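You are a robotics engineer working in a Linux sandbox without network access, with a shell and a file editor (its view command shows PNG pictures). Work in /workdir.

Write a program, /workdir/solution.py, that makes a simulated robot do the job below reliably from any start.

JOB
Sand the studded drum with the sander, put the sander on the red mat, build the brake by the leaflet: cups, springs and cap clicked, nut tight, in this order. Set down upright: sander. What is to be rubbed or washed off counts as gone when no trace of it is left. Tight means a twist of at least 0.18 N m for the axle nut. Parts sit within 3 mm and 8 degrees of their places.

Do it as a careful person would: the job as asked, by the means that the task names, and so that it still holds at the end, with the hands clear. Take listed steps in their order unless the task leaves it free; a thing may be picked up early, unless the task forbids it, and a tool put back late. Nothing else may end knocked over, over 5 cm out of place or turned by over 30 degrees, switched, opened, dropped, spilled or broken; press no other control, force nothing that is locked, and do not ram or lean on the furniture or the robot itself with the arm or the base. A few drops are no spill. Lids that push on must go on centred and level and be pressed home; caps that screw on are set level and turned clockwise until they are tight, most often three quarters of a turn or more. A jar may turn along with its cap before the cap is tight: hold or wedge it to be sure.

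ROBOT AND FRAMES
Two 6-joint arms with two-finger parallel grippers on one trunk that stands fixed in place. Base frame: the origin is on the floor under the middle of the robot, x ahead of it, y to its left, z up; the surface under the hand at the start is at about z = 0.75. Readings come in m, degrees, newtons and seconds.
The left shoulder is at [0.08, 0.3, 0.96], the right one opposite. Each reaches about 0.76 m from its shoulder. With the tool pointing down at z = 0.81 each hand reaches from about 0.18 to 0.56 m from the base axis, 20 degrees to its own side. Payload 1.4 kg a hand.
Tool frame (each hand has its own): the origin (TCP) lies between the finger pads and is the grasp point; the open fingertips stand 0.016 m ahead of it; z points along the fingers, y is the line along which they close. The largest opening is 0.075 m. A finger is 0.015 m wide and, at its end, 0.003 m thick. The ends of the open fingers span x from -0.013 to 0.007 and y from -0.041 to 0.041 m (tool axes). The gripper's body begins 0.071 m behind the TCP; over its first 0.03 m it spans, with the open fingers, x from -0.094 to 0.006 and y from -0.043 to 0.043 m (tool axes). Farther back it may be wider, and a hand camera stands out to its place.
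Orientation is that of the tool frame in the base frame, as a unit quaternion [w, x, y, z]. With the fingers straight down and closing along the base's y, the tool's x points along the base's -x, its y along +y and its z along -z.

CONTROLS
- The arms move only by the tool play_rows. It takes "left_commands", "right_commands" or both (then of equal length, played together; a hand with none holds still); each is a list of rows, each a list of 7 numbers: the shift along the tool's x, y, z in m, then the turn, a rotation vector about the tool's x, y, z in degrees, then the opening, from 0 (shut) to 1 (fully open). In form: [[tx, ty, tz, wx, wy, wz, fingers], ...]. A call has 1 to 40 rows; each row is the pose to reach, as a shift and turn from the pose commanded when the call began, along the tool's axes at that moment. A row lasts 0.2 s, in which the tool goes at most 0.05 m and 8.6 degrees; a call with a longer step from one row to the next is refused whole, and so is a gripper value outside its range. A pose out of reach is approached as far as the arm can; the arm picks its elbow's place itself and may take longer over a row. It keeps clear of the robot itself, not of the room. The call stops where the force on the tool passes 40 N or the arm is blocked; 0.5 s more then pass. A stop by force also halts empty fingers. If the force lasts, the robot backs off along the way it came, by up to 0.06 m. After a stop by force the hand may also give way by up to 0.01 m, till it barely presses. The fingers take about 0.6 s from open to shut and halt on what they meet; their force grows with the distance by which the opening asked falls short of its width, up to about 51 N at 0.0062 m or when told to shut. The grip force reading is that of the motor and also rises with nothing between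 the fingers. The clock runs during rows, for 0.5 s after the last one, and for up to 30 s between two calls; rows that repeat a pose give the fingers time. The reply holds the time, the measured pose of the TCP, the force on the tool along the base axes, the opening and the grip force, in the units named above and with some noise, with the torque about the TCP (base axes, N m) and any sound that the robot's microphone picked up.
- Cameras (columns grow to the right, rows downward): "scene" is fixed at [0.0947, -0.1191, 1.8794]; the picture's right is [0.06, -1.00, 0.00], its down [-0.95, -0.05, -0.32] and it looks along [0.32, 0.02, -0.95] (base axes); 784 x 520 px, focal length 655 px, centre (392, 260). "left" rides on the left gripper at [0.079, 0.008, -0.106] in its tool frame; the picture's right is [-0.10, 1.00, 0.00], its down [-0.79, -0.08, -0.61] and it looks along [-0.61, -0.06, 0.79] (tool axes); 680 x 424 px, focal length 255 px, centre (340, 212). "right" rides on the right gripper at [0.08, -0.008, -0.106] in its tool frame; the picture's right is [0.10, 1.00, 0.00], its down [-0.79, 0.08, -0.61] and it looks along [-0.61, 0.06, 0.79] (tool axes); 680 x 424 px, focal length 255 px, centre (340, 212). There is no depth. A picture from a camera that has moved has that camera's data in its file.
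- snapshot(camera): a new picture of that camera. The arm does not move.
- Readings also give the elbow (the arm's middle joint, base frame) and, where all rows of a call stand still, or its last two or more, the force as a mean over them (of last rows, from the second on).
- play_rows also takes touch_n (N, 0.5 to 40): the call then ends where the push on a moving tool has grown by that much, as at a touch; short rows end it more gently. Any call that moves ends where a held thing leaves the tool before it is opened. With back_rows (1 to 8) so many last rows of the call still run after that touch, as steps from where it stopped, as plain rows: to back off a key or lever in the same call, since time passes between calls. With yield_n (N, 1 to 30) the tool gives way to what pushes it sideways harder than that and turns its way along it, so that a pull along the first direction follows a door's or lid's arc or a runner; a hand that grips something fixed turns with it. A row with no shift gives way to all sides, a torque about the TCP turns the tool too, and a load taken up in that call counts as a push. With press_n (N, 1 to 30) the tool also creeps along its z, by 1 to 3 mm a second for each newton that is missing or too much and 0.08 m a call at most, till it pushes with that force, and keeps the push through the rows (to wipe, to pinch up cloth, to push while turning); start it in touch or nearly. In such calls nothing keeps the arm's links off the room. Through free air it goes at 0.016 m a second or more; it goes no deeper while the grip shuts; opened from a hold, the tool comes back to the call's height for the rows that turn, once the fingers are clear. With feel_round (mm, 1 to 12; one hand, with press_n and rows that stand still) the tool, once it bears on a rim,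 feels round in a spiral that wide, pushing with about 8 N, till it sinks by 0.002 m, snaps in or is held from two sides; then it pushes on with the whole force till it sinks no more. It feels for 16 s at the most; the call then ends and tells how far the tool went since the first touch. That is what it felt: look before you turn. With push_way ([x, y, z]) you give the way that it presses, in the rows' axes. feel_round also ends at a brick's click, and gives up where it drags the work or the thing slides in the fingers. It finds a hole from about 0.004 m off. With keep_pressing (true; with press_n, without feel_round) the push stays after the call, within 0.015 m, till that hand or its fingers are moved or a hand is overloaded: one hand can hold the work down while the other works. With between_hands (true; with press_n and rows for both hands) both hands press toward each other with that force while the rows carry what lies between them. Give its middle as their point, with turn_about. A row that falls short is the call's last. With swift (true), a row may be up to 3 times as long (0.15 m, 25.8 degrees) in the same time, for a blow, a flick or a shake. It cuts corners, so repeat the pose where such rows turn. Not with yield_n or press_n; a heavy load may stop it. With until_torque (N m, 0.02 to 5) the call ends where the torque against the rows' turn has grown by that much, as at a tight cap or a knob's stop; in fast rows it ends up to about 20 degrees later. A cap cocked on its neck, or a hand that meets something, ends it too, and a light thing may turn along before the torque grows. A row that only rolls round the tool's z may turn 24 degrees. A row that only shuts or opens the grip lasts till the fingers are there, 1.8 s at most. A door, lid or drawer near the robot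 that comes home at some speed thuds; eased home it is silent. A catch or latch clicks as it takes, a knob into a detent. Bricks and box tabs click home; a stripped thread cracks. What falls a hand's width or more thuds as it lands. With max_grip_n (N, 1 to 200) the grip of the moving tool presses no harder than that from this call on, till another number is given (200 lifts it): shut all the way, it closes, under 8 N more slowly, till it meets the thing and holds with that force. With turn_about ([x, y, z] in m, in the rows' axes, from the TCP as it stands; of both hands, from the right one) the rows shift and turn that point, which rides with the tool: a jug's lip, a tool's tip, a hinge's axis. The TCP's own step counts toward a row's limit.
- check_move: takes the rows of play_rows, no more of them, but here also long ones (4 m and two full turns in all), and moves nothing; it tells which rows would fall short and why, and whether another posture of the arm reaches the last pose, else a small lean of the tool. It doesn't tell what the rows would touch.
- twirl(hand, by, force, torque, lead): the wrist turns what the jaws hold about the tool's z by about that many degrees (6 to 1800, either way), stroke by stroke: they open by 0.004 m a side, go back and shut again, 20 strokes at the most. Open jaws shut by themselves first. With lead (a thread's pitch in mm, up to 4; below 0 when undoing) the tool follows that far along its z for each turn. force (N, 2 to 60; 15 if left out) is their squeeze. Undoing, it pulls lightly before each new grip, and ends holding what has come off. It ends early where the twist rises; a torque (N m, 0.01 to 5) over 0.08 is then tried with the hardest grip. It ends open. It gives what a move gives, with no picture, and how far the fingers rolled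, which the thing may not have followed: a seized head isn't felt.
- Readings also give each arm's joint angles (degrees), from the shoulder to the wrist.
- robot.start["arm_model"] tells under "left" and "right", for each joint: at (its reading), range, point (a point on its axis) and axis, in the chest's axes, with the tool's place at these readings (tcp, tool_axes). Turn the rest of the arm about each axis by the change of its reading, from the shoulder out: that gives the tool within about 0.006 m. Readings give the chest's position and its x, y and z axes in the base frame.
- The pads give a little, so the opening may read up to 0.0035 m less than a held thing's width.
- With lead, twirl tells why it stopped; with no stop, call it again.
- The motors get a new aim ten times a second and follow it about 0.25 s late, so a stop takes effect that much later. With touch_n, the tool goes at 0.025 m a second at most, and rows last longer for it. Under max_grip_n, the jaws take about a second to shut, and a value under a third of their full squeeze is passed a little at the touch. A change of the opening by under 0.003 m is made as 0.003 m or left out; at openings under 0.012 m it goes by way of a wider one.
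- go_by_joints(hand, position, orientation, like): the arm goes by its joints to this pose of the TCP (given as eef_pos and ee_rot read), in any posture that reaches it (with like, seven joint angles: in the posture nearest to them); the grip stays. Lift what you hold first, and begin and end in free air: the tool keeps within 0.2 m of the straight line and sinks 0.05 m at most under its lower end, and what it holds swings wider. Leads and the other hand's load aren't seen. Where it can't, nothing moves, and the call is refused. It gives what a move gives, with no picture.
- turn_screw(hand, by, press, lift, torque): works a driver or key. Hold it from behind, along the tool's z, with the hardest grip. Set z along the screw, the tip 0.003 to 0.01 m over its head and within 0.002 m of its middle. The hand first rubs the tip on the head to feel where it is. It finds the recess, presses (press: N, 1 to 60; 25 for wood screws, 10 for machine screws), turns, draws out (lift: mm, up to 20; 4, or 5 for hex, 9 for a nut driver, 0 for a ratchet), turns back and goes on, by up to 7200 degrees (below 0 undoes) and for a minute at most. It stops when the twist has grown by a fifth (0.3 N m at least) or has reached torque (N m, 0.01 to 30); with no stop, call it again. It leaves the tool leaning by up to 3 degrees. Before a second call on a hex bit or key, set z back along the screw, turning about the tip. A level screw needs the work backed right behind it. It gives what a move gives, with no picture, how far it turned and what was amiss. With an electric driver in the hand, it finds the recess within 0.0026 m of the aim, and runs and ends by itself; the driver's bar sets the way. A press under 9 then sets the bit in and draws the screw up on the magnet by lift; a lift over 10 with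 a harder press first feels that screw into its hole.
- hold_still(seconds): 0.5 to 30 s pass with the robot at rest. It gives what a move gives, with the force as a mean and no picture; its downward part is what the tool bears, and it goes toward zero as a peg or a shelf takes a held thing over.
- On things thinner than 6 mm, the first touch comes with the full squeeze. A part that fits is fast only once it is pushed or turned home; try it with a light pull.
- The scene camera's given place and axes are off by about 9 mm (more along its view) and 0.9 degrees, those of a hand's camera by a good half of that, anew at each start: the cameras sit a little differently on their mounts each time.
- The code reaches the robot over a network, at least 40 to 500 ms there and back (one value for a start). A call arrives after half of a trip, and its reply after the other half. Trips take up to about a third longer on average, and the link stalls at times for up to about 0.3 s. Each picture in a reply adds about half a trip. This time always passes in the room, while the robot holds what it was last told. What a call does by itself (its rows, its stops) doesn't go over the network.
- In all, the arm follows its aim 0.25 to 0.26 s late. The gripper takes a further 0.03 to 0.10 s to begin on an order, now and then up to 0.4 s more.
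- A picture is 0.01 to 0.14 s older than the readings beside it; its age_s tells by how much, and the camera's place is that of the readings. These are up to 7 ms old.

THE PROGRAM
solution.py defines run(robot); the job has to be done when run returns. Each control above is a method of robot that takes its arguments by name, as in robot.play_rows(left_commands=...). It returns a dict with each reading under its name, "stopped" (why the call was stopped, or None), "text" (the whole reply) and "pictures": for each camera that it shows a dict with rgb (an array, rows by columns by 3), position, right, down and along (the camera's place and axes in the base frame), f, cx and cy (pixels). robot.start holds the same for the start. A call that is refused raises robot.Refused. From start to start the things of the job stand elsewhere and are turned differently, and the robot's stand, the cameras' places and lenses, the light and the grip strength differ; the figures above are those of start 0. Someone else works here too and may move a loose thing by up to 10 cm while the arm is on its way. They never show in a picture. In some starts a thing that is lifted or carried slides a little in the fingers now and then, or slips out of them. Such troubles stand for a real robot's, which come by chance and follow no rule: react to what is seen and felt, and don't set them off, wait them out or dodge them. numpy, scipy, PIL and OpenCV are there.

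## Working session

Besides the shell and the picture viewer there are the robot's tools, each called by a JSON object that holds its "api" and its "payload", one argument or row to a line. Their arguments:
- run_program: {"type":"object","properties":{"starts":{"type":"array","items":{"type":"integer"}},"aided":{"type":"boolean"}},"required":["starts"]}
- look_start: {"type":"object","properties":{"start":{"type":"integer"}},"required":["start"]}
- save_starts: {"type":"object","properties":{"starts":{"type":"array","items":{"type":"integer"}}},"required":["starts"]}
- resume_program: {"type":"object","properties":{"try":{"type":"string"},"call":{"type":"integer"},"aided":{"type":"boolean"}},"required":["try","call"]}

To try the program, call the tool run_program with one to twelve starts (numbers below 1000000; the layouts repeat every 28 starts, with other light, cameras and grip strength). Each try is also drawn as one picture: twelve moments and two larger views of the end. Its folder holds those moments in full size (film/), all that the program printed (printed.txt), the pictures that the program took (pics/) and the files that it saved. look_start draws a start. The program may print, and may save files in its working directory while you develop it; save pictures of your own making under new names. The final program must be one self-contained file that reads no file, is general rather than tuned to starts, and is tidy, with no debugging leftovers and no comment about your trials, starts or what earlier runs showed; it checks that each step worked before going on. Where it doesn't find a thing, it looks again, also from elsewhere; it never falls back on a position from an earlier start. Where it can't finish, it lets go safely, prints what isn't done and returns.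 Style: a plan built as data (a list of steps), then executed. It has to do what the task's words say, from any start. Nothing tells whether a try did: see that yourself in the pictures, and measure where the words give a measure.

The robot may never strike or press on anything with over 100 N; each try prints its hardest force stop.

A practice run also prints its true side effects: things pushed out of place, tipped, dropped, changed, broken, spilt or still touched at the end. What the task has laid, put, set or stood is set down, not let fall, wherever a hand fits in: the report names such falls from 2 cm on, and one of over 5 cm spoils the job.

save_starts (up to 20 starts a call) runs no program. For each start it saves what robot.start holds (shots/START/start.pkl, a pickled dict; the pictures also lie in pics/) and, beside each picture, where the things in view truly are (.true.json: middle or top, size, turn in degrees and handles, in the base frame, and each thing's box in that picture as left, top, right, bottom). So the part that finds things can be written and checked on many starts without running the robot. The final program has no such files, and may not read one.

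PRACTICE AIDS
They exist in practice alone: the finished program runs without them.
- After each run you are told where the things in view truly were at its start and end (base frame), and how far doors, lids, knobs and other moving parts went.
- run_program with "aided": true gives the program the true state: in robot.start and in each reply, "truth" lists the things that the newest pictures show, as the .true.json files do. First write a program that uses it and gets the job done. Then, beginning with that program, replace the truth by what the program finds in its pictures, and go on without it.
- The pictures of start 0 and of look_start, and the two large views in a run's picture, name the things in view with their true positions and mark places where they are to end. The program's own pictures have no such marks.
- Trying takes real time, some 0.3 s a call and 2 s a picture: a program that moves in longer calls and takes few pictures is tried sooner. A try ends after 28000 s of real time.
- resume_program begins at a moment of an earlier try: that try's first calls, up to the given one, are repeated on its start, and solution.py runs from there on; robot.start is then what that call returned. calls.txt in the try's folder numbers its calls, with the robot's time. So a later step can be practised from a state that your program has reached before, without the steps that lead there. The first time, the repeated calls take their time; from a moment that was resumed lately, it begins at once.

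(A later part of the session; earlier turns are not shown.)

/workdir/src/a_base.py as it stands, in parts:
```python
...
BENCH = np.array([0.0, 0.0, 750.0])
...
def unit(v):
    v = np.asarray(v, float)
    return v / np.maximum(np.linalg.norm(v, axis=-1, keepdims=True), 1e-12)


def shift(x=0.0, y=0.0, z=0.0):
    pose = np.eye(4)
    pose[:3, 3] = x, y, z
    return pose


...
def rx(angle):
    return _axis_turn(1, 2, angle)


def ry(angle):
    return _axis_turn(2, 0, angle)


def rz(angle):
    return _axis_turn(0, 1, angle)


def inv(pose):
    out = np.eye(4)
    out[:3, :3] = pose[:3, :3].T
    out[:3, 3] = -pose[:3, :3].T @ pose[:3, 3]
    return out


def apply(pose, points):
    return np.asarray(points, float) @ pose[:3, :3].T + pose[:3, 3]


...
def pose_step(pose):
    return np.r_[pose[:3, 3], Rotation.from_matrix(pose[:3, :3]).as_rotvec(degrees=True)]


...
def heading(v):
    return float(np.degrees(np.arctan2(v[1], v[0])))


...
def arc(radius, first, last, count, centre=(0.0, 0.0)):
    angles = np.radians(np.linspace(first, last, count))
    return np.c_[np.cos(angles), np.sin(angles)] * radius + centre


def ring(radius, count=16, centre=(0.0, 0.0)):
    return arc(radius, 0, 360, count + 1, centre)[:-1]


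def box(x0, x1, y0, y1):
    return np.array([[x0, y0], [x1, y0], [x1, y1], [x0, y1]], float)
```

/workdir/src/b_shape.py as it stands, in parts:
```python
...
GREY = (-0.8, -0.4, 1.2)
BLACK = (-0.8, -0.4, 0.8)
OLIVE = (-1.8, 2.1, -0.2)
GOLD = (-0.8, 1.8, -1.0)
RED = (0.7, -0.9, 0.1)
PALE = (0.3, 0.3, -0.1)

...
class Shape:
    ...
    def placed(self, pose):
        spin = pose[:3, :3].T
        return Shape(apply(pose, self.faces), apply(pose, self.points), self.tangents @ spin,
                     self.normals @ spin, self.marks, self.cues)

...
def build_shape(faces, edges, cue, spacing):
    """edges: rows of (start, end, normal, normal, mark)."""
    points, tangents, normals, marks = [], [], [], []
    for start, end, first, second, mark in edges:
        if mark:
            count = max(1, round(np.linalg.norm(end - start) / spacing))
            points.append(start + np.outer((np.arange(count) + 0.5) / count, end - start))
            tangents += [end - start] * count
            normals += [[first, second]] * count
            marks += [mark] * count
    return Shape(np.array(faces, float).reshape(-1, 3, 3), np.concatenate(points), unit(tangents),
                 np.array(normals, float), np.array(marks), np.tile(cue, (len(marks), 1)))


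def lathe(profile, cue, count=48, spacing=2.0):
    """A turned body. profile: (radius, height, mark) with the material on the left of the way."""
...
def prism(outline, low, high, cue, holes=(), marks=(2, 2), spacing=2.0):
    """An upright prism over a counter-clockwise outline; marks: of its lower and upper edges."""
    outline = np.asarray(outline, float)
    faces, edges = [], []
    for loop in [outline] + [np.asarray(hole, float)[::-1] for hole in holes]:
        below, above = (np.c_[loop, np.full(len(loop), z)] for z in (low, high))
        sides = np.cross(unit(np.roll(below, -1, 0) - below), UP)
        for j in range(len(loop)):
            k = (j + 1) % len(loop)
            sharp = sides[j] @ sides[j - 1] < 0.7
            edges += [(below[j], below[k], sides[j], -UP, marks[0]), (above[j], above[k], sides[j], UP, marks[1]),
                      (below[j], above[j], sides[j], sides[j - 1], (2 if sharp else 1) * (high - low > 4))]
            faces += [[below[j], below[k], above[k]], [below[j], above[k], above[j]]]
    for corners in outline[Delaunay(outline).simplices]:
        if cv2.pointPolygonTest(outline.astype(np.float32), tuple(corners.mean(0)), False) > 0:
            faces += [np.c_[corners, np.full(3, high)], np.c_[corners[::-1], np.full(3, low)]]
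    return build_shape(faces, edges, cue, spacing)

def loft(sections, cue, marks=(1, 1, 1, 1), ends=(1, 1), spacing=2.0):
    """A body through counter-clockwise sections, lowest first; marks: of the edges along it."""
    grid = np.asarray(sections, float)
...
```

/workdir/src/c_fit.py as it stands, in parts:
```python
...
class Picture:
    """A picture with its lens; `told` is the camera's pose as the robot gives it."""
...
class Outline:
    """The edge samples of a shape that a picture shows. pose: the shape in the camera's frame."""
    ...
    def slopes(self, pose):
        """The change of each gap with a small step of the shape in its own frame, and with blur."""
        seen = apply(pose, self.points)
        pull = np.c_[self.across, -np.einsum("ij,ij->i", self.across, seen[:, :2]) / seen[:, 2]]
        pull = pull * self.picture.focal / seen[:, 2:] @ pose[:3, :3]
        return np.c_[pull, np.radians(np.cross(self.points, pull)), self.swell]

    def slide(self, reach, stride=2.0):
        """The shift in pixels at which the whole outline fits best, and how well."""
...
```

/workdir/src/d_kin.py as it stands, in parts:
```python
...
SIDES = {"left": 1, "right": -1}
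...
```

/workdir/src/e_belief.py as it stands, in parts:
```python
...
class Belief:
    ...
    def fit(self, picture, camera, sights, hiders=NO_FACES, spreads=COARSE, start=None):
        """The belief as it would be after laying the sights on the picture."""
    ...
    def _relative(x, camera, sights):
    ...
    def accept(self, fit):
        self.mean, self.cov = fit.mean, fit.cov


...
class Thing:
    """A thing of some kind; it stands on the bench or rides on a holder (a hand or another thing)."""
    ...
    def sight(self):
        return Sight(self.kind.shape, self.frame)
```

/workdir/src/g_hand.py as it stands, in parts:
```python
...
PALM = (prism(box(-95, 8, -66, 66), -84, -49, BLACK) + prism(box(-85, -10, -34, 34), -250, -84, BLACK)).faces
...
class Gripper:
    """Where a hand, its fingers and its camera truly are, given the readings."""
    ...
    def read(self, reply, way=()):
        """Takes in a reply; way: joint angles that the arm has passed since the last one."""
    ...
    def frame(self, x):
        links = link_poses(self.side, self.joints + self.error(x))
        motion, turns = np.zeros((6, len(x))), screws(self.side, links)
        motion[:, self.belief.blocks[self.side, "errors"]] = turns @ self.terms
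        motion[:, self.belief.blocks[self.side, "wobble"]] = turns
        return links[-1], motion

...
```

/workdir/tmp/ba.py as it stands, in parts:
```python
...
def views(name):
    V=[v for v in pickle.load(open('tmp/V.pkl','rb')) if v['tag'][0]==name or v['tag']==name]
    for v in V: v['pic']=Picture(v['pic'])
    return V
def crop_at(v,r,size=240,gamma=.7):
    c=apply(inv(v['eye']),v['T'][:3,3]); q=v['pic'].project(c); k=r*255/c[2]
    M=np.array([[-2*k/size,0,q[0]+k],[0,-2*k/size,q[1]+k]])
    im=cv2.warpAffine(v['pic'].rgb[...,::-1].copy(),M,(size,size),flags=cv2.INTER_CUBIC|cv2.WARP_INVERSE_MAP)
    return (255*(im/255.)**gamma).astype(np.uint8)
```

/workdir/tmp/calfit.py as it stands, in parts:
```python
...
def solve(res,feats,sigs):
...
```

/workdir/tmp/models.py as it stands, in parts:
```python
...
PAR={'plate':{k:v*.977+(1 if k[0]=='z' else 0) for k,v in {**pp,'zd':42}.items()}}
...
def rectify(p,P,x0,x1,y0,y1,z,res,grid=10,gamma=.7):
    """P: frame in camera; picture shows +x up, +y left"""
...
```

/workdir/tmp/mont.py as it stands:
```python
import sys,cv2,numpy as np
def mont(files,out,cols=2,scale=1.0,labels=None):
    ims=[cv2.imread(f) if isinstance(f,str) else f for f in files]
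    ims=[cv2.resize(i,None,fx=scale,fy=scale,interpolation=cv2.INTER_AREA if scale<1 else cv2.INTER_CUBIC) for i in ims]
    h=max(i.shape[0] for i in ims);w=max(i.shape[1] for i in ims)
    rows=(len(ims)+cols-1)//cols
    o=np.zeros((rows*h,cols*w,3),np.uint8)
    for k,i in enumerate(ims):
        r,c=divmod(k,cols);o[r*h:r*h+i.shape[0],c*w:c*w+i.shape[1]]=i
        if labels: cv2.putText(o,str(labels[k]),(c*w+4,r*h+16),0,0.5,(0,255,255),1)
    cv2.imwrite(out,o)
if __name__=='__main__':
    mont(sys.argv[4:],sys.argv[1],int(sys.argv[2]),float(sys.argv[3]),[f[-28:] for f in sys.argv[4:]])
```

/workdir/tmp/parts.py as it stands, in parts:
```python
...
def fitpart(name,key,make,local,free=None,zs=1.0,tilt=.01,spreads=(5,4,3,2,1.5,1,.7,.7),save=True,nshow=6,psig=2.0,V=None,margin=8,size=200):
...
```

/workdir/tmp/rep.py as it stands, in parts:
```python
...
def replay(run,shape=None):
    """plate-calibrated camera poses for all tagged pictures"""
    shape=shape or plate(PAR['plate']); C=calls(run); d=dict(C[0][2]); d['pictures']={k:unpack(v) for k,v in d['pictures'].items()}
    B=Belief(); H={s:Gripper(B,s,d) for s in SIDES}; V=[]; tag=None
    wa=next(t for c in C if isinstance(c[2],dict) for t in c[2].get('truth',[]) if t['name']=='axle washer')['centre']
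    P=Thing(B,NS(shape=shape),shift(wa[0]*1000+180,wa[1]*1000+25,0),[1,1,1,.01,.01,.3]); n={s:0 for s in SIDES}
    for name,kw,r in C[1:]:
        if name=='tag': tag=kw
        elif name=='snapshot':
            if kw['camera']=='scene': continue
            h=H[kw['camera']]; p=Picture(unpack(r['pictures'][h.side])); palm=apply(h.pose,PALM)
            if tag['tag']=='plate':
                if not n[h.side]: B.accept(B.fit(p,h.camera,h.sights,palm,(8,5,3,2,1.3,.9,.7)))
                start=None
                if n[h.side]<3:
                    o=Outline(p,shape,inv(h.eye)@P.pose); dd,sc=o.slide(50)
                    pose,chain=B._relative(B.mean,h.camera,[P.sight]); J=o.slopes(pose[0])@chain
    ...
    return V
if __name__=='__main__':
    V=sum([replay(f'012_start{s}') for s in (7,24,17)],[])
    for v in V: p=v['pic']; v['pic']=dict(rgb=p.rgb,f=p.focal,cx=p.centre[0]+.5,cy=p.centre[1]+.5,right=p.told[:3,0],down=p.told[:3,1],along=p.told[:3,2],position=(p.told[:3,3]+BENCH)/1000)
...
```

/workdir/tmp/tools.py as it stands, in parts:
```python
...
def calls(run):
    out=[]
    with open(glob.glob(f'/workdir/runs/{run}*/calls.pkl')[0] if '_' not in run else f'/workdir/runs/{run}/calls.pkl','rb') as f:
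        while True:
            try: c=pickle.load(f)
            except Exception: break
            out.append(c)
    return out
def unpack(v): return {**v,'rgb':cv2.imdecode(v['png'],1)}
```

View /workdir/tmp/m1.png

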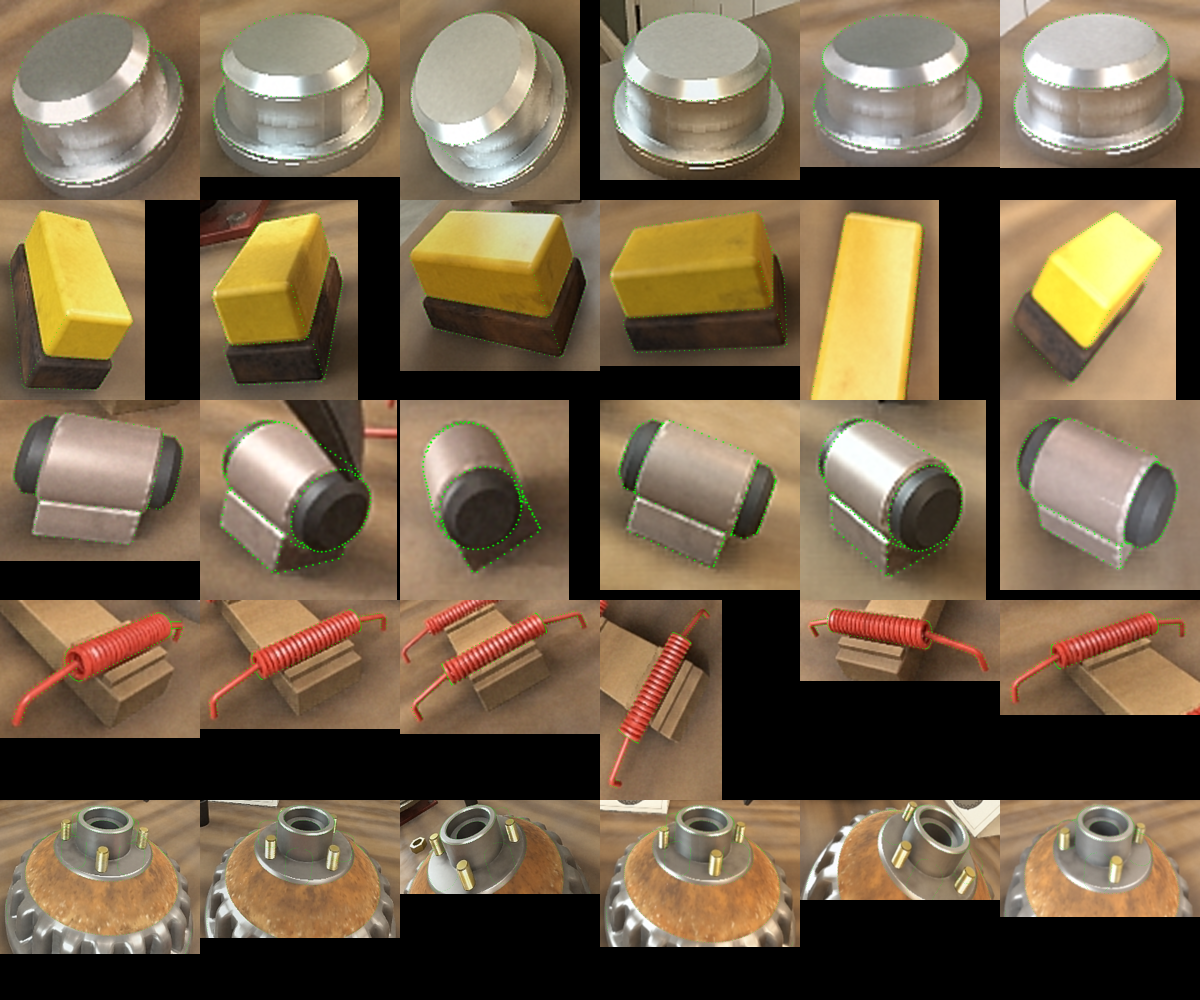

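```bash
cd /workdir; export OMP_NUM_THREADS=1; cat >> tmp/parts.py <<'E'
def shoe(p,a=None):
    """right shoe in the plate's axes, z=0 at mid web"""
    g=p.get; h=g('h'); t=g('t')
    eye=(g('xe'),g('ye'))
    out=np.r_[arc(g('rr'),g('a0'),g('a1'),24),[[g('x1'),g('y1')],[g('x2'),g('y2')]],arc(g('rw'),g('b1'),g('b0'),16),arc(g('re'),g('c0'),g('c1'),8,eye)]
    holes=[ring(g('he'),20,eye),ring(g('hm'),12,(g('xm'),g('ym'))),ring(g('hs'),12,(g('xs'),g('ys'))),ring(g('hs'),12,(g('xt'),g('yt')))]
    web=prism(out,-t,t,BLACK,holes,marks=(1,1),spacing=1.5)
    rim=prism(np.r_[arc(g('rl'),g('a0'),g('a1'),24),arc(g('rr'),g('a1'),g('a0'),24)],-h,h,BLACK,marks=(1,1))
    lin=prism(np.r_[arc(g('ro'),g('l0'),g('l1'),24),arc(g('rl'),g('l1'),g('l0'),24)],-g('hl'),g('hl'),CREAM,marks=(1,3))
    return web+rim+lin
PAR.setdefault('shoe',dict(h=14,t=2,xe=-55.1,ye=-16.1,rr=66,rl=69,ro=73,a0=205,a1=335,x1=62,y1=-20.5,x2=45,y2=-20.5,rw=46,b1=328,b0=212,re=10.5,c0=20,c1=200,he=5.3,hm=2.8,xm=0,ym=-56.4,hs=2.6,xs=36,ys=-43.6,xt=-36,yt=-43.6,l0=208,l1=332,hl=14))
def shoe_local(v): return rx(v['truth']['tilt'])@rz(SY)@shift(.8,39,0)
E
python - <<'E'
import sys; sys.path.insert(0,'tmp')
from parts import *
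PAR['drum'].update({'as':45,'z1':44,'z2':65,'z3':66,'r3':47.5,'r2':48,'rh':26.5})
R=[fitpart('studded drum','drum',drum,shift(z=-51),[x for x in PAR['drum'] if x not in('r0','z0','h','r3','z3')],zs=5,psig=.7,nshow=3,size=400)]
V=views('relined shoe'); V.sort(key=lambda v:-unit(v['eye'][:3,3]-v['T'][:3,3])[2])
ims=[]
for v in V[:3]:
    print(v['truth']['tilt'],v['truth']['yaw'])
    ims.append(cv2.resize(rectify(v['pic'],inv(v['eye'])@v['T'],-45,45,-75,75,-1,.375,10),None,fx=1,fy=1))
cv2.imwrite('tmp/m1.png',np.vstack(R+[np.hstack(ims)]))
E
```

```text
drum {'r0': 92.0, 'z0': 30.0, 'r1': 74.85, 'z1': 45.08, 'r2': 48.52, 'z2': 66.81, 'r3': 47.5, 'z3': 66.0, 'rh': 27.79, 'h': 96.0, 'rb': 21.17, 'zb': 85.14, 'ri': 14.7, 'rs': 4.62, 'zs': 87.42, 'as': 44.84, 'ps': 38.06} score [0.6  0.64 0.67] z [-2.2 -1.1 -1.6]
0 -97.0
180 77.0
0 165.0
```

View /workdir/tmp/m1.png

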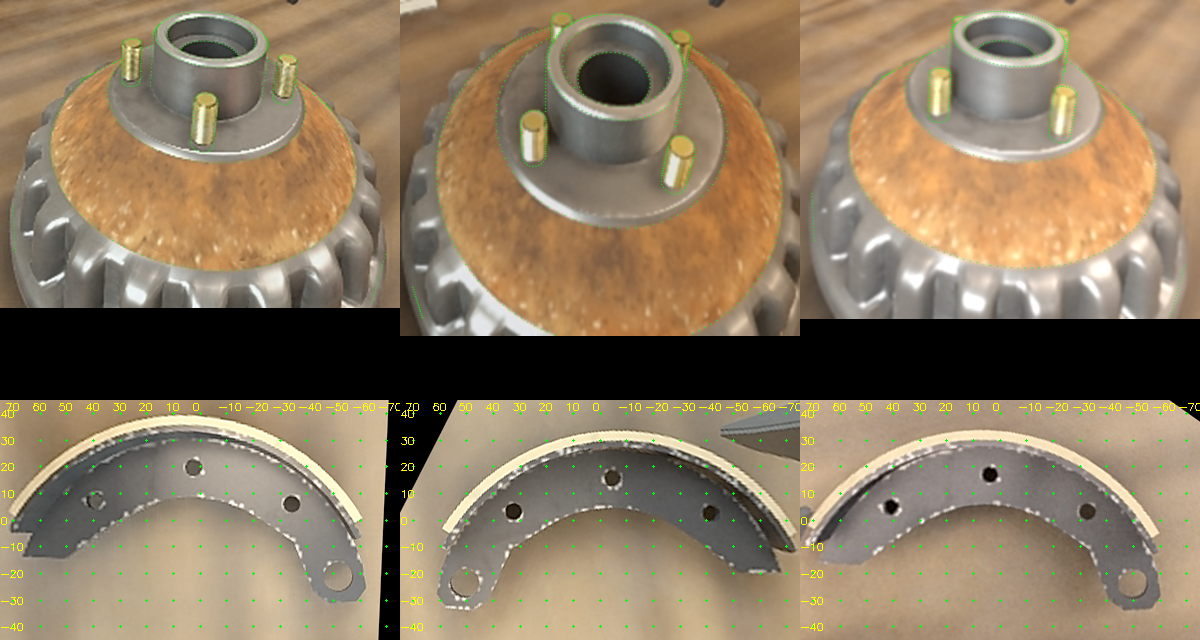

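```bash
cd /workdir; export OMP_NUM_THREADS=1; sed -i "s/arc(g('re'),g('c0'),g('c1'),8,eye)/arc(g('re'),g('c0'),g('c1'),5,eye)/; s/rz(SY)@shift(.8,39,0)/rz(90)@shift(.8,39,0)/; s/def shoe_local(v): return rx(v\['truth'\]\['tilt'\])/def shoe_local(v): return shift(z=-3)@rx(v['truth']['tilt'])/" tmp/parts.py
python - <<'E'
import sys; sys.path.insert(0,'tmp')
from parts import *
PAR['shoe'].update(re=11.4,c0=22.5,c1=202.5,a0=203,a1=333,x1=63,y1=-21,x2=45,y2=-21,b1=329,b0=217,rr=66,rl=68.5,ro=72.5,l0=211,l1=330,hl=13.5)
R=[fitpart('relined shoe','shoe',shoe,shoe_local,[x for x in PAR['shoe'] if x not in('xm','ym','h','t','hl')],zs=3,psig=.7,nshow=3,size=400)]
V=views('plate'); V.sort(key=lambda v:-unit(v['eye'][:3,3]-v['T'][:3,3]-[50,0,0])[2])
ims=[rectify(v['pic'],inv(v['eye'])@v['T'],30,80,-30,30,44,.15,5)[:333,:400] for v in V[:3]]
V=views('return spring'); v=V[3]; ims2=[rectify(v['pic'],inv(v['eye'])@v['T']@rz(90),-30,95,-40,40,-4,.3125,10)]
V=views('axle washer'); V.sort(key=lambda v:-unit(v['eye'][:3,3]-v['T'][:3,3])[2]); v=V[0]; ims2+=[rectify(v['pic'],inv(v['eye'])@v['T']@rz(90),-40,40,-40,40,-4,.2,10)]
V=views('plate'); ims2.append(cv2.resize(crop_at(V[9],130,544),(544,544))[100:500])
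print([i.shape for i in ims+ims2])
cv2.imwrite('tmp/m1.png',np.vstack(R+[np.hstack(ims),np.hstack(ims2)]))
E
```

```text
shoe {'h': 14.0, 't': 2.0, 'xe': -55.0, 'ye': -15.72, 'rr': 69.11, 'rl': 68.93, 'ro': 72.32, 'a0': 207.04, 'a1': 333.83, 'x1': 62.0, 'y1': -21.05, 'x2': 48.2, 'y2': -21.61, 'rw': 46.09, 'b1': 325.54, 'b0': 215.38, 're': 9.88, 'c0': 23.14, 'c1': 203.65, 'he': 5.89, 'hm': -3.78, 'xm': 0.0, 'ym': -56.4, 'hs': 0.95, 'xs': 34.94, 'ys': -45.53, 'xt': -33.47, 'yt': -41.6, 'l0': 211.56, 'l1': 333.7, 'hl': 13.5} score [0.55 0.63 0.67] z [-0.5  0.1 -0.   0.7  2.3 -1.7]
[(333, 400, 3), (333, 400, 3), (333, 400, 3), (400, 256, 3), (400, 400, 3), (400, 544, 3)]
```

View /workdir/tmp/m1.png

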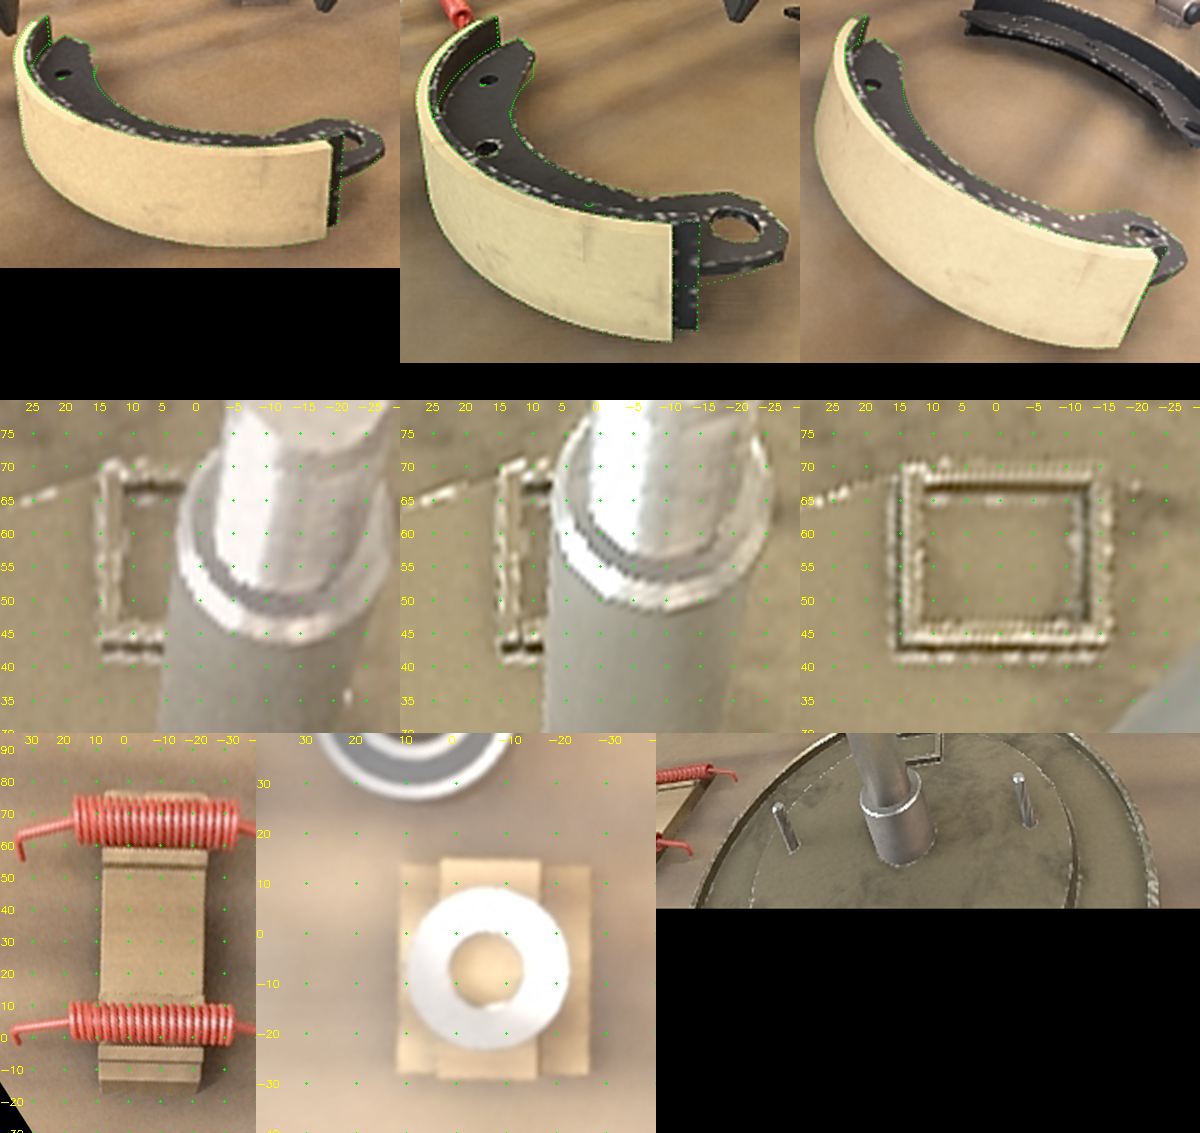

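```bash
cd /workdir; export OMP_NUM_THREADS=1; python - <<'E'
s=open('tmp/parts.py').read()
s=s.replace("holes=[ring(g('he'),20,eye),ring(g('hm'),12,(g('xm'),g('ym'))),ring(g('hs'),12,(g('xs'),g('ys'))),ring(g('hs'),12,(g('xt'),g('yt')))]","holes=[ring(g('he'),20,eye)]")
s=s.replace("-h,h,BLACK,marks=(1,1))","-h,h,BLACK,marks=(1,1))")
open('tmp/parts.py','w').write(s)
E
python - <<'E'
import sys; sys.path.insert(0,'tmp')
from parts import *
PAR['shoe'].update(rr=66,rl=68.5,re=11,he=5.5)
R=fitpart('relined shoe','shoe',shoe,shoe_local,[x for x in PAR['shoe'] if x not in('xm','ym','h','rr','rl','hm','hs','xs','ys','xt','yt','xe')],zs=3,psig=.4,nshow=3,size=400)
V,X=fitpart.last; acc=0; n=0; res=.12
for v in V:
    P=v['pose'](X); s=-1 if v['truth']['tilt'] else 1
    if abs(unit(inv(P)[:3,3]-[0,-50,0])[2])>.9:
        acc=acc+rectify(v['pic'],P@rz(-90)@(np.eye(4)),-0,80,-72,72,s*PAR['shoe']['t'],res,0).astype(float); n+=1
im=(acc/n).astype(np.uint8); print(n)
def px(x,y): return (int(((72-x)/res)*16),int(((80+y)/res)*16))
g=cv2.cvtColor(im,cv2.COLOR_BGR2GRAY).astype(float)
for c in [(0,-56.4),(36,-43.6),(-36,-43.6)]:
    u,w=np.array(px(*c))//16; sub=cv2.GaussianBlur(g[w-45:w+45,u-45:u+45],(0,0),2); m=sub<(sub[25:65,25:65].min()+np.median(sub))/2
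    l,k=ndimage.label(m); m=l==l[45,45]; cy,cx=ndimage.center_of_mass(m); print(72-(u-45+cx)*res,(w-45+cy)*res-80,np.sqrt(m.sum()/np.pi)*res)
    cv2.circle(im,px(*c),int(2.7/res*16),(0,255,0),1,cv2.LINE_AA,4)
sh=shoe(PAR['shoe'])
for q in sh.points[np.abs(sh.points[:,2]-PAR['shoe']['t'])<.01]: cv2.circle(im,px(*q[:2]),24,(255,0,255),-1,cv2.LINE_AA,4)
cv2.imwrite('tmp/m1.png',im)
E
```

```text
shoe {'h': 14.0, 't': 1.24, 'xe': -55.0, 'ye': -15.69, 'rr': 66.0, 'rl': 68.5, 'ro': 71.88, 'a0': 207.33, 'a1': 333.66, 'x1': 64.09, 'y1': -20.3, 'x2': 48.51, 'y2': -20.33, 'rw': 45.27, 'b1': 324.47, 'b0': 214.95, 're': 10.41, 'c0': 23.43, 'c1': 203.86, 'he': 5.37, 'hm': -3.78, 'xm': 0.0, 'ym': -56.4, 'hs': 0.95, 'xs': 34.94, 'ys': -45.53, 'xt': -33.47, 'yt': -41.6, 'l0': 211.79, 'l1': 329.51, 'hl': 13.5} score [0.6  0.67 0.71] z [-0.9  0.5 -0.6  1.   1.8 -1.1]
7
0.6394766355140291 -55.486280373831775 2.7123381222627407
37.441374045801524 -42.027175572519084 2.684309451528499
-36.506051282051274 -42.83008547008547 2.8362523589477644
```

View /workdir/tmp/m1.png

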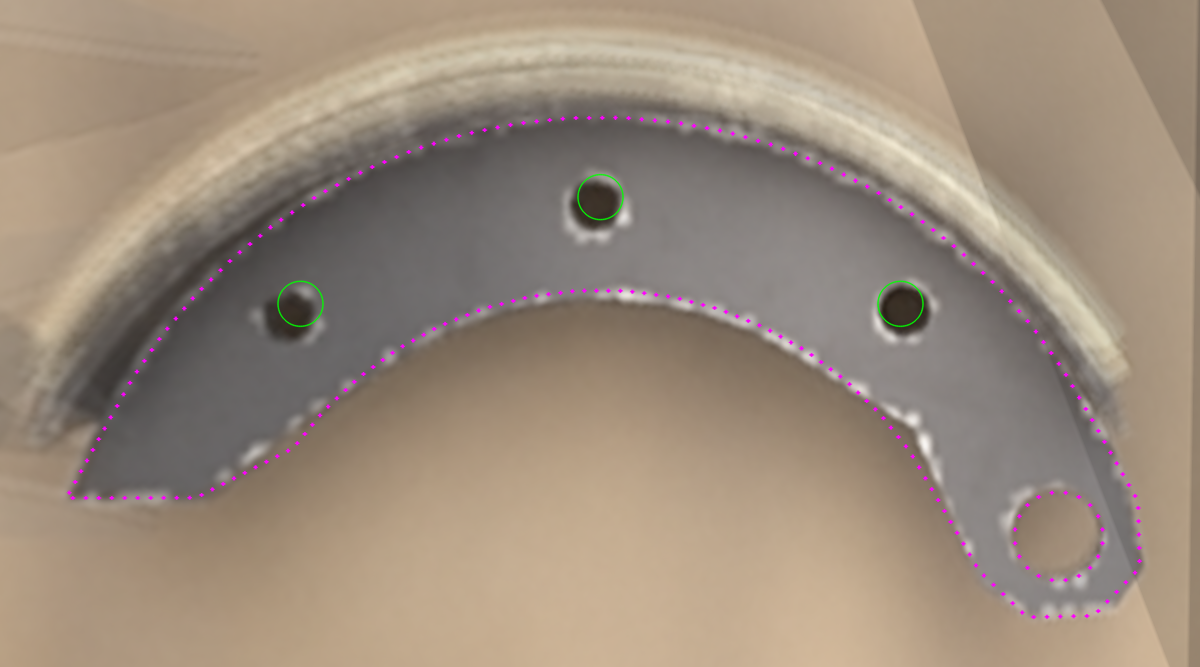

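```bash
cd /workdir; export OMP_NUM_THREADS=1; python - <<'E'
s=open('src/b_shape.py').read()
s=s.replace('''RED = (0.7, -0.9, 0.1)
''','''BRASS = (-0.7, 1.4, -0.3)
STEEL = (-1.0, 0.3, 1.0)
RED = (0.7, -0.9, 0.1)
YELLOW = (0.2, 0.7, -0.9)
RUST = (0.8, 0.0, -1.0)
CREAM = (0.1, 0.4, 0.0)
''')
s=s.replace("    return build_shape(faces, edges, cue, spacing)\n\ndef loft","    return build_shape(faces, edges, cue, spacing)\n\n\ndef loft")
s=s.replace("    return Shape(np.array(faces, float).reshape(-1, 3, 3), np.concatenate(points), unit(tangents),\n                 np.array(normals, float), np.array(marks), np.tile(cue, (len(marks), 1)))",
"    return Shape(np.reshape(faces, (-1, 3, 3)), np.reshape(points, (-1, 3)), unit(np.reshape(tangents, (-1, 3))),\n                 np.reshape(normals, (-1, 2, 3)), np.array(marks), np.tile(cue, (len(marks), 1)))")
s=s.replace("points.append(start + np.outer((np.arange(count) + 0.5) / count, end - start))","points += list(start + np.outer((np.arange(count) + 0.5) / count, end - start))")
s+='''
def rod(start, end, radius, cue):
    way = np.subtract(end, start)
    length = np.linalg.norm(way)
    pose = shift(*start) @ rz(heading(way)) @ ry(np.degrees(np.arccos(way[2] / length)))
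    return lathe([(0, 0, 0), (radius, 0, 0), (radius, length, 0), (0, length, 0)], cue, 24, 1.5).placed(pose)


def pin(radius, low, high, bevel, cue):
    return lathe([(0, low, 0), (radius, low, 1), (radius, high - bevel, 1), (radius - bevel, high, 1), (0, high, 0)],
                 cue, 24, 1.2)


def unmatched(shape):
    """The shape as something that only hides and stands in the way."""
    return Shape(shape.faces, *(values[:0] for values in list(vars(shape).values())[1:]))


def joined(*shapes):
    return functools.reduce(Shape.__add__, shapes)

'''
open('src/b_shape.py','w').write(s)
E
cat > src/f_parts.py <<'E'
# ---------------------------------------------------------------------------------------------
# The things of the job. The plate's x points from the anchor pins to the cylinder's pocket.
# ---------------------------------------------------------------------------------------------

DECK, COLLAR_TOP, SHOULDER_TOP, SPINDLE_TOP = 44.5, 70.5, 137.9, 156.4
ANCHOR, HOLD_DOWN, SPRING_HOLE, POCKET = (-55.2, 16.1), (0.1, 56.45), (37.0, 43.3), 56.0
ANCHOR_TOP, HOLD_DOWN_TOP = 66.4, 68.7

PLATE_SHAPE = joined(
    lathe([(0, 36.3, 0), (100.45, 36.3, 1), (100.45, 45.3, 1), (97.55, 45.3, 3), (97.55, 38.2, 0), (71.8, 38.2, 0),
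           (71.8, DECK, 0), (0, DECK, 0)], OLIVE, 96, 3),
    lathe([(0, DECK, 0), (14, DECK, 1), (14, COLLAR_TOP, 1), (9.93, COLLAR_TOP, 0), (9.93, SHOULDER_TOP - 1, 1),
           (8.93, SHOULDER_TOP, 1), (6.6, SHOULDER_TOP, 0), (6.6, SPINDLE_TOP - 1.5, 1), (5.1, SPINDLE_TOP, 1),
           (0, SPINDLE_TOP, 0)], GREY),
    *(pin(4.92, DECK, ANCHOR_TOP, 2, GREY).placed(shift(ANCHOR[0], s * ANCHOR[1])) for s in (1, -1)),
    *(pin(2.24, DECK, HOLD_DOWN_TOP, 1, GREY).placed(shift(HOLD_DOWN[0], s * HOLD_DOWN[1])) for s in (1, -1)),
    unmatched(prism(box(-75, 75, -75, 75), 0, 11, RED)))

CYLINDER_BOOT = lathe([(0, 13.1, 0), (9.45, 13.1, 0), (9.45, 16.55, 1), (6.95, 18.95, 1), (0, 18.95, 0)], BLACK)
CYLINDER_SHAPE = joined(
    joined(lathe([(0, -13.1, 0), (9.8, -13.1, 2), (10.85, -12.1, 1), (10.85, 12.1, 1), (9.8, 13.1, 2), (0, 13.1, 0)], STEEL),
           CYLINDER_BOOT, CYLINDER_BOOT.placed(rx(180))).placed(shift(z=16) @ ry(90)),
    prism(box(-11.75, 11.75, -9.6, 9.6), 0, 10.1, STEEL, marks=(1, 2)))

# The right shoe about the plate's axis, with z = 0 in the middle of its web; the left one is the same turned over.
SHOE_SHAPE = joined(
    prism(np.r_[arc(66, 207.3, 333.7, 24), [(64.1, -20.3), (48.5, -20.3)], arc(45.3, 324.5, 215, 16),
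                arc(10.4, 23.4, 203.9, 5, (-55, -15.7))], -1.4, 1.4, BLACK, [ring(5.37, 20, (-55, -15.7))], (1, 1), 1.5),
    prism(np.r_[arc(68.5, 207.3, 333.7, 24), arc(66, 333.7, 207.3, 24)], -14, 14, BLACK, marks=(1, 1)),
    prism(np.r_[arc(71.9, 211.8, 329.5, 24), arc(68.5, 329.5, 211.8, 24)], -13.5, 13.5, CREAM, marks=(1, 3))
).placed(shift(-0.07, -0.88) @ rz(-0.49))

CUP_SHAPE = lathe([(2.75, 0, 0), (8.5, 0, 0), (8.5, 1.8, 1), (6.3, 1.8, 0), (6.3, 10.2, 0), (8.5, 10.2, 0), (8.5, 12, 3),
                   (2.75, 12, 3), (2.75, 0, 0)], BRASS, 48, 1.5)

# The spring about its coil's middle, hooks down.
SPRING_HOOK = rod((24, 0, 0.2), (42.6, 0, -5.05), 1.3, RED) + rod((42.6, 0, -5.05), (43.3, 0, -13), 1.3, RED)
SPRING_SHAPE = joined(lathe([(0, -24, 0), (5.1, -24, 1), (5.1, 24, 1), (0, 24, 0)], RED).placed(ry(90)),
                      SPRING_HOOK, SPRING_HOOK.placed(rz(180)))

BEARING_SHAPE = lathe([(10.1, 0, 0), (21, 0, 0), (21, 12, 3), (18.45, 12, 3), (18.45, 11.4, 0), (13.15, 11.4, 0),
                       (13.15, 12, 3), (10.1, 12, 3), (10.1, 0, 0)], STEEL)
SPACER_SHAPE = lathe([(10.3, 0, 0), (13.35, 0, 1), (13.35, 44, 2), (10.3, 44, 3), (10.3, 0, 0)], BLACK)
WASHER_SHAPE = lathe([(7.4, 0, 0), (16, 0, 0), (16, 3, 3), (7.4, 3, 3), (7.4, 0, 0)], STEEL)
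NUT_SHAPE = prism(ring(12.6, 6), 0, 12, BRASS, [ring(7.2, 24)], (1, 3), 1.5)
CAP_SHAPE = lathe([(0, 0, 0), (29.5, 0, 0), (29.5, 7.3, 3), (24.85, 7.3, 0), (24.85, 25.4, 3), (20.5, 30, 1), (0, 30, 0)], STEEL)

CONE = np.array([(74.85, 45.1), (48.5, 66.8)])
DRUM_SHAPE = joined(
    unmatched(lathe([(0, 0, 0), (94, 0, 0), (94, 14, 0), (89, 36, 0), (*CONE[0], 0), (0, CONE[0, 1], 0)], STEEL)),
    lathe([(CONE[0, 0] + 0.5, CONE[0, 1], 0), (*CONE[0], 2), (*CONE[1], 2), (CONE[1, 0] - 0.5, CONE[1, 1], 0)], RUST, 96, 3),
    lathe([(*CONE[1], 0), (47.5, 66, 0), (27.8, 66, 0), (27.8, 95, 1), (26.8, 96, 2), (21.15, 96, 2), (21.15, 85.1, 0),
           (14.7, 85.1, 2), (14.7, 40, 0), (0, 40, 0)], STEEL),
    *(pin(4.6, 66, 87.4, 0.3, GOLD).placed(rz(angle) @ shift(38.05)) for angle in (45, 135, 225, 315)))

SANDER_SHAPE = (prism(box(-30, 30, -16, 16), 0, 15.1, BLACK, marks=(1, 1))
                + prism(box(-28.5, 28.5, -14, 14), 15.1, 36, YELLOW, marks=(2, 1)))
MAT_SHAPE = prism(box(-48, 48, -36, 36), 0, 5, RED, marks=(1, 1), spacing=3)


E
cat > tmp/joint.py <<'E'
from tools import *
from types import SimpleNamespace as NS
SH={'hold-down cup':(CUP_SHAPE,-6),'wheel bearing':(BEARING_SHAPE,-6),'spacer tube':(SPACER_SHAPE,-22),'axle washer':(WASHER_SHAPE,-1.5),'axle nut':(NUT_SHAPE,-6),'dust cap':(CAP_SHAPE,-15),'sander':(SANDER_SHAPE,-18),'studded drum':(DRUM_SHAPE,-48),'wheel cylinder':(CYLINDER_SHAPE,-13.4),'relined shoe':(SHOE_SHAPE,0),'red mat':(MAT_SHAPE,-5)}
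def slid(B,p,h,sight,reach):
    o=Outline(p,sight.shape,inv(h.eye)@sight.frame(B.mean)[0]); dd,sc=o.slide(reach)
    if len(o.index)<5: return None
    pose,chain=B._relative(B.mean,h.camera,[sight]); J=o.slopes(pose[0])@chain
    return B.mean+B.cov@J.T@np.linalg.solve(J@B.cov@J.T+np.eye(len(J))*100,o.across@dd)
def replay(run,verbose=False):
    C=calls(run); d=dict(C[0][2]); d['pictures']={k:unpack(v) for k,v in d['pictures'].items()}
    B=Belief(); H={s:Gripper(B,s,d) for s in SIDES}; TH={}; TT={}; S=[]
    wa=next(t for c in C if isinstance(c[2],dict) for t in c[2].get('truth',[]) if t['name']=='axle washer')['centre']
    P=Thing(B,NS(shape=PLATE_SHAPE),shift(wa[0]*1000+180,wa[1]*1000+25,0),[15,15,4,.01,.01,2]); n={s:0 for s in SIDES}
    for name,kw,r in C[1:]:
        if name=='tag': tag=kw
        elif name=='snapshot':
            if kw['camera']=='scene': continue
            h=H[kw['camera']]; p=Picture(unpack(r['pictures'][h.side])); palm=apply(h.pose,PALM)
            if not n[h.side]: B.accept(B.fit(p,h.camera,h.sights,palm,(8,5,3,2,1.3,.9,.7)))
            th=P
            if tag['tag']!='plate':
                k=tag['tag']; t=tag['truth']
                if k[0] not in SH: continue
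                if k not in TH:
                    key='centre' if 'centre' in t else 'top'; c=[u for u in r['truth'] if u['name']==t['name']]
                    t=min(c,key=lambda u:np.linalg.norm(np.subtract(u[key],t[key]))) if c else t
                    T=shift(*np.array(t[key])*1000-BENCH+[0,0,SH[k[0]][1]])@rz(t['yaw'])
                    if k[0]=='relined shoe': T=T@rx(t['tilt'])@rz(90)@shift(.8,39,0)
                    T[2,3]={'relined shoe':14,'axle washer':12}.get(k[0],0)
                    TT[k]=T; TH[k]=Thing(B,NS(shape=SH[k[0]][0]),P.pose@inv(P.base)@T,[4,4,.2,.01,.01,2])
                th=TH[k]
            f=B.fit(p,h.camera,[th.sight]+h.sights,palm,start=slid(B,p,h,th.sight,50 if n[h.side]<3 else 10))
            S.append((tag['tag'] if th is P else k[0],f.scores[0],f.surprise))
            if f.scores[0]>.45 and f.surprise<12: B.accept(f); n[h.side]+=1
        elif isinstance(r,dict) and 'clock' in r:
            for h in H.values(): h.read(r)
    print(run,n,pose_step(P.pose),np.sqrt(np.diag(B.cov)[B.blocks[P]]))
    for side in SIDES: print('  ',*B.mean[B.blocks[side,'errors']].reshape(3,6),B.mean[B.blocks[side,'mount']])
    print({k[0][-6:]+str(k[1]):(P.base@inv(P.pose)@t.pose)[:2,3].round(1)-TT[k][:2,3].round(1) for k,t in TH.items()})
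    return S
if __name__=='__main__':
    S=sum([replay(f'012_start{s}') for s in (7,24,17)],[])
    for k in {s[0] for s in S}: a=np.array([s[1:] for s in S if s[0]==k]); print(k,np.percentile(a[:,0],[0,20,50]),np.percentile(a[:,1],[50,80,100]))
E
time python tmp/joint.py | sed 's/array//g'
```

```text
012_start7 {'left': 43, 'right': 36} [543.79  68.28  -2.86   0.     0.01  -0.3 ] [0.35 0.53 0.23 0.01 0.01 0.09]
   [ 1.01  0.07  0.46 -0.34  1.93 -2.31] [ 0.    0.   -0.05  0.54  0.36  0.06] [ 0.15  0.03  0.02 -0.01  0.05  0.05] [-2.21  4.29  4.87 -0.11  0.14 -0.48]
   [-0.59  0.76 -0.33  1.07 -0.79 -3.14] [ 0.   -0.01  0.1   0.61 -0.13  0.01] [ 0.13  0.02 -0.01 -0.01  0.06  0.1 ] [ 1.68 -4.75  6.18  0.41 -0.48 -0.51]
{'linder3': ([-0.6, -7.7]), 'd shoe4': ([-1.7, -7. ]), 'earing5': ([-0.7, -8.6]), 'd shoe6': ([-1.5, -7.6]), 'earing7': ([-2. , -8.1]), 'wn cup10': ([-1.3, -6.2]), 'wn cup11': ([-2.4, -7.6]), 'st cap15': ([-0.8, -7.4]), 'sander0': ([-1.3, -8.9]), 'd drum1': ([ -0.3, -12.6]), 'ed mat2': ([  1.3, -12.2]), 'r tube8': ([ -1.9, -13.2]), 'washer9': ([-1.2, -8.2]), 'le nut14': ([ -1.2, -10.6])}
012_start24 {'left': 52, 'right': 33} [545.98  71.02  -4.01   0.     0.01  -0.45] [0.36 0.54 0.24 0.01 0.01 0.09]
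   [ 1.07  0.17  0.46 -0.65  3.23 -0.53] [0.   0.02 0.02 0.55 0.89 0.15] [ 0.14  0.05  0.01 -0.01  0.07  0.02] [-5.8  -0.39  8.04  0.05 -0.32 -0.18]
   [ 0.6   1.16 -0.66  0.99  2.41 -0.74] [ 0.   -0.04  0.09  0.41 -0.08 -0.07] [ 0.2   0.09 -0.01  0.    0.09  0.06] [-5.51  2.95 -2.   -0.09  0.32  0.62]
{'linder3': ([-2.8, -8.8]), 'd shoe4': ([-2.8, -7.7]), 'earing5': ([-1.8, -8.7]), 'd shoe6': ([-2.6, -8.2]), 'earing7': ([-1.8, -8.6]), 'r tube8': ([-0.2, -8.7]), 'wn cup10': ([-1.8, -7.3]), 'wn cup11': ([-2.2, -8.8]), 'st cap15': ([-1.9, -8.1]), 'sander0': ([ -0.1, -12.5]), 'd drum1': ([ -0.1, -13.9]), 'ed mat2': ([  0.9, -14.5]), 'washer9': ([ -2.4, -11.2]), 'le nut14': ([ -1.6, -11.4])}
012_start17 {'left': 42, 'right': 43} [542.44 -33.54   0.28  -0.     0.01  -0.89] [0.35 0.54 0.23 0.01 0.01 0.09]
   [ 1.04 -0.13  0.34 -0.24  1.29 -2.28] [ 0.    0.05 -0.13  0.71  0.53  0.1 ] [0.15 0.04 0.01 0.01 0.03 0.02] [ 4.37 -1.97  4.13 -0.15 -0.14  0.28]
   [-0.11  0.71 -0.79  2.63  1.79  0.45] [ 0.    0.02  0.07  0.69 -0.42  0.02] [ 0.17  0.05 -0.01  0.01  0.05  0.02] [ 2.54 -4.83 -0.02  0.33 -0.32  0.09]
{'linder3': ([ -0.5, -10.6]), 'd shoe4': ([-3.6, -8.9]), 'd shoe6': ([-2.5, -9.4]), 'r tube8': ([-0.8, -9.2]), 'wn cup10': ([-3.7, -8.9]), 'wn cup11': ([-3. , -9.7]), 'st cap15': ([-1.8, -7.4]), 'sander0': ([  0.9, -12.5]), 'd drum1': ([ -0.5, -13.8]), 'ed mat2': ([  1. , -15.7]), 'earing5': ([ -0.2, -10.7]), 'earing7': ([-1.2, -9.2]), 'washer9': ([ -1.8, -10. ]), 'le nut14': ([  0.1, -12.6])}
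wheel bearing [0.26 0.76 0.8 ] [1.38 2.35 3.34]
studded drum [0.6  0.64 0.66] [2.63 3.37 5.17]
sander [0.58 0.67 0.7 ] [3.82 4.94 6.91]
relined shoe [0.51 0.63 0.67] [2.44 3.02 4.47]
dust cap [0.65 0.7  0.71] [1.66 2.87 3.49]
red mat [0.41 0.77 0.79] [4.12 4.38 4.78]
hold-down cup [0.74 0.77 0.8 ] [1.46 2.09 2.48]
axle nut [0.54 0.59 0.64] [1.42 2.42 3.15]
axle washer [0.64 0.73 0.78] [1.45 2.   2.9 ]
wheel cylinder [0.56 0.65 0.7 ] [1.18 1.66 1.97]
plate [0.46 0.57 0.65] [ 2.21  5.26 13.87]
spacer tube [0.68 0.76 0.77] [2.31 3.12 3.74]
real	0m22.392s
user	0m21.796s
sys	0m0.897s
```

```bash
cd /workdir; export OMP_NUM_THREADS=1; cat > tmp/joint2.py <<'E'
import joint,sys,io,contextlib
from joint import *
import tools
def trial(label,starts=(24,17)):
    b=io.StringIO()
    with contextlib.redirect_stdout(b): S=sum([replay(f'012_start{s}') for s in starts],[])
    a=np.array([s[1:] for s in S]); pl=np.array([s[0]=='plate' for s in S])
    print(label,'score',a[pl,0].mean().round(3),a[~pl,0].mean().round(3),'surp2',(a[pl,1]**2).mean().round(1),(a[~pl,1]**2).mean().round(2),[l.split('[')[1][:23] for l in b.getvalue().split('\n') if l.startswith('012')],flush=True)
init=Picture.__init__
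if sys.argv[1]=='f':
  for k in (.99,1,1.01):
    def i2(s,d,k=k): init(s,d); s.focal*=k
    Picture.__init__=i2; trial(k)
else:
  base=PLATE_SHAPE
  for k in (.99,1.01,1.02):
    S=np.diag([k,k,k,1.]); joint.PLATE_SHAPE=base.placed(shift(z=DECK)@S@shift(z=-DECK)); trial(('plate',k))
E
python tmp/joint2.py f & python tmp/joint2.py p; wait
```

```text
0.99 score 0.611 0.716 surp2 19.9 6.63 ['545.36  71.08  -2.39   ', '542.05 -34.01   1.77  -']
('plate', 0.99) score 0.586 0.713 surp2 20.5 12.38 ['543.23  72.92   5.28   ', '538.46 -34.63   9.81  -']
1 score 0.621 0.713 surp2 23.8 6.17 ['545.98  71.02  -4.01   ', '542.44 -33.54   0.28  -']
('plate', 1.01) score 0.633 0.711 surp2 11.3 7.75 ['550.24  72.09 -13.94   ', '547.05 -32.    -9.09  -']
1.01 score 0.609 0.717 surp2 29.6 6.19 ['546.53  70.59  -5.43   ', '542.9  -33.12  -1.17  -']
('plate', 1.02) score 0.634 0.662 surp2 10.9 14.4 ['554.53  73.32 -23.24   ', '551.95 -30.08 -18.56   ']
```

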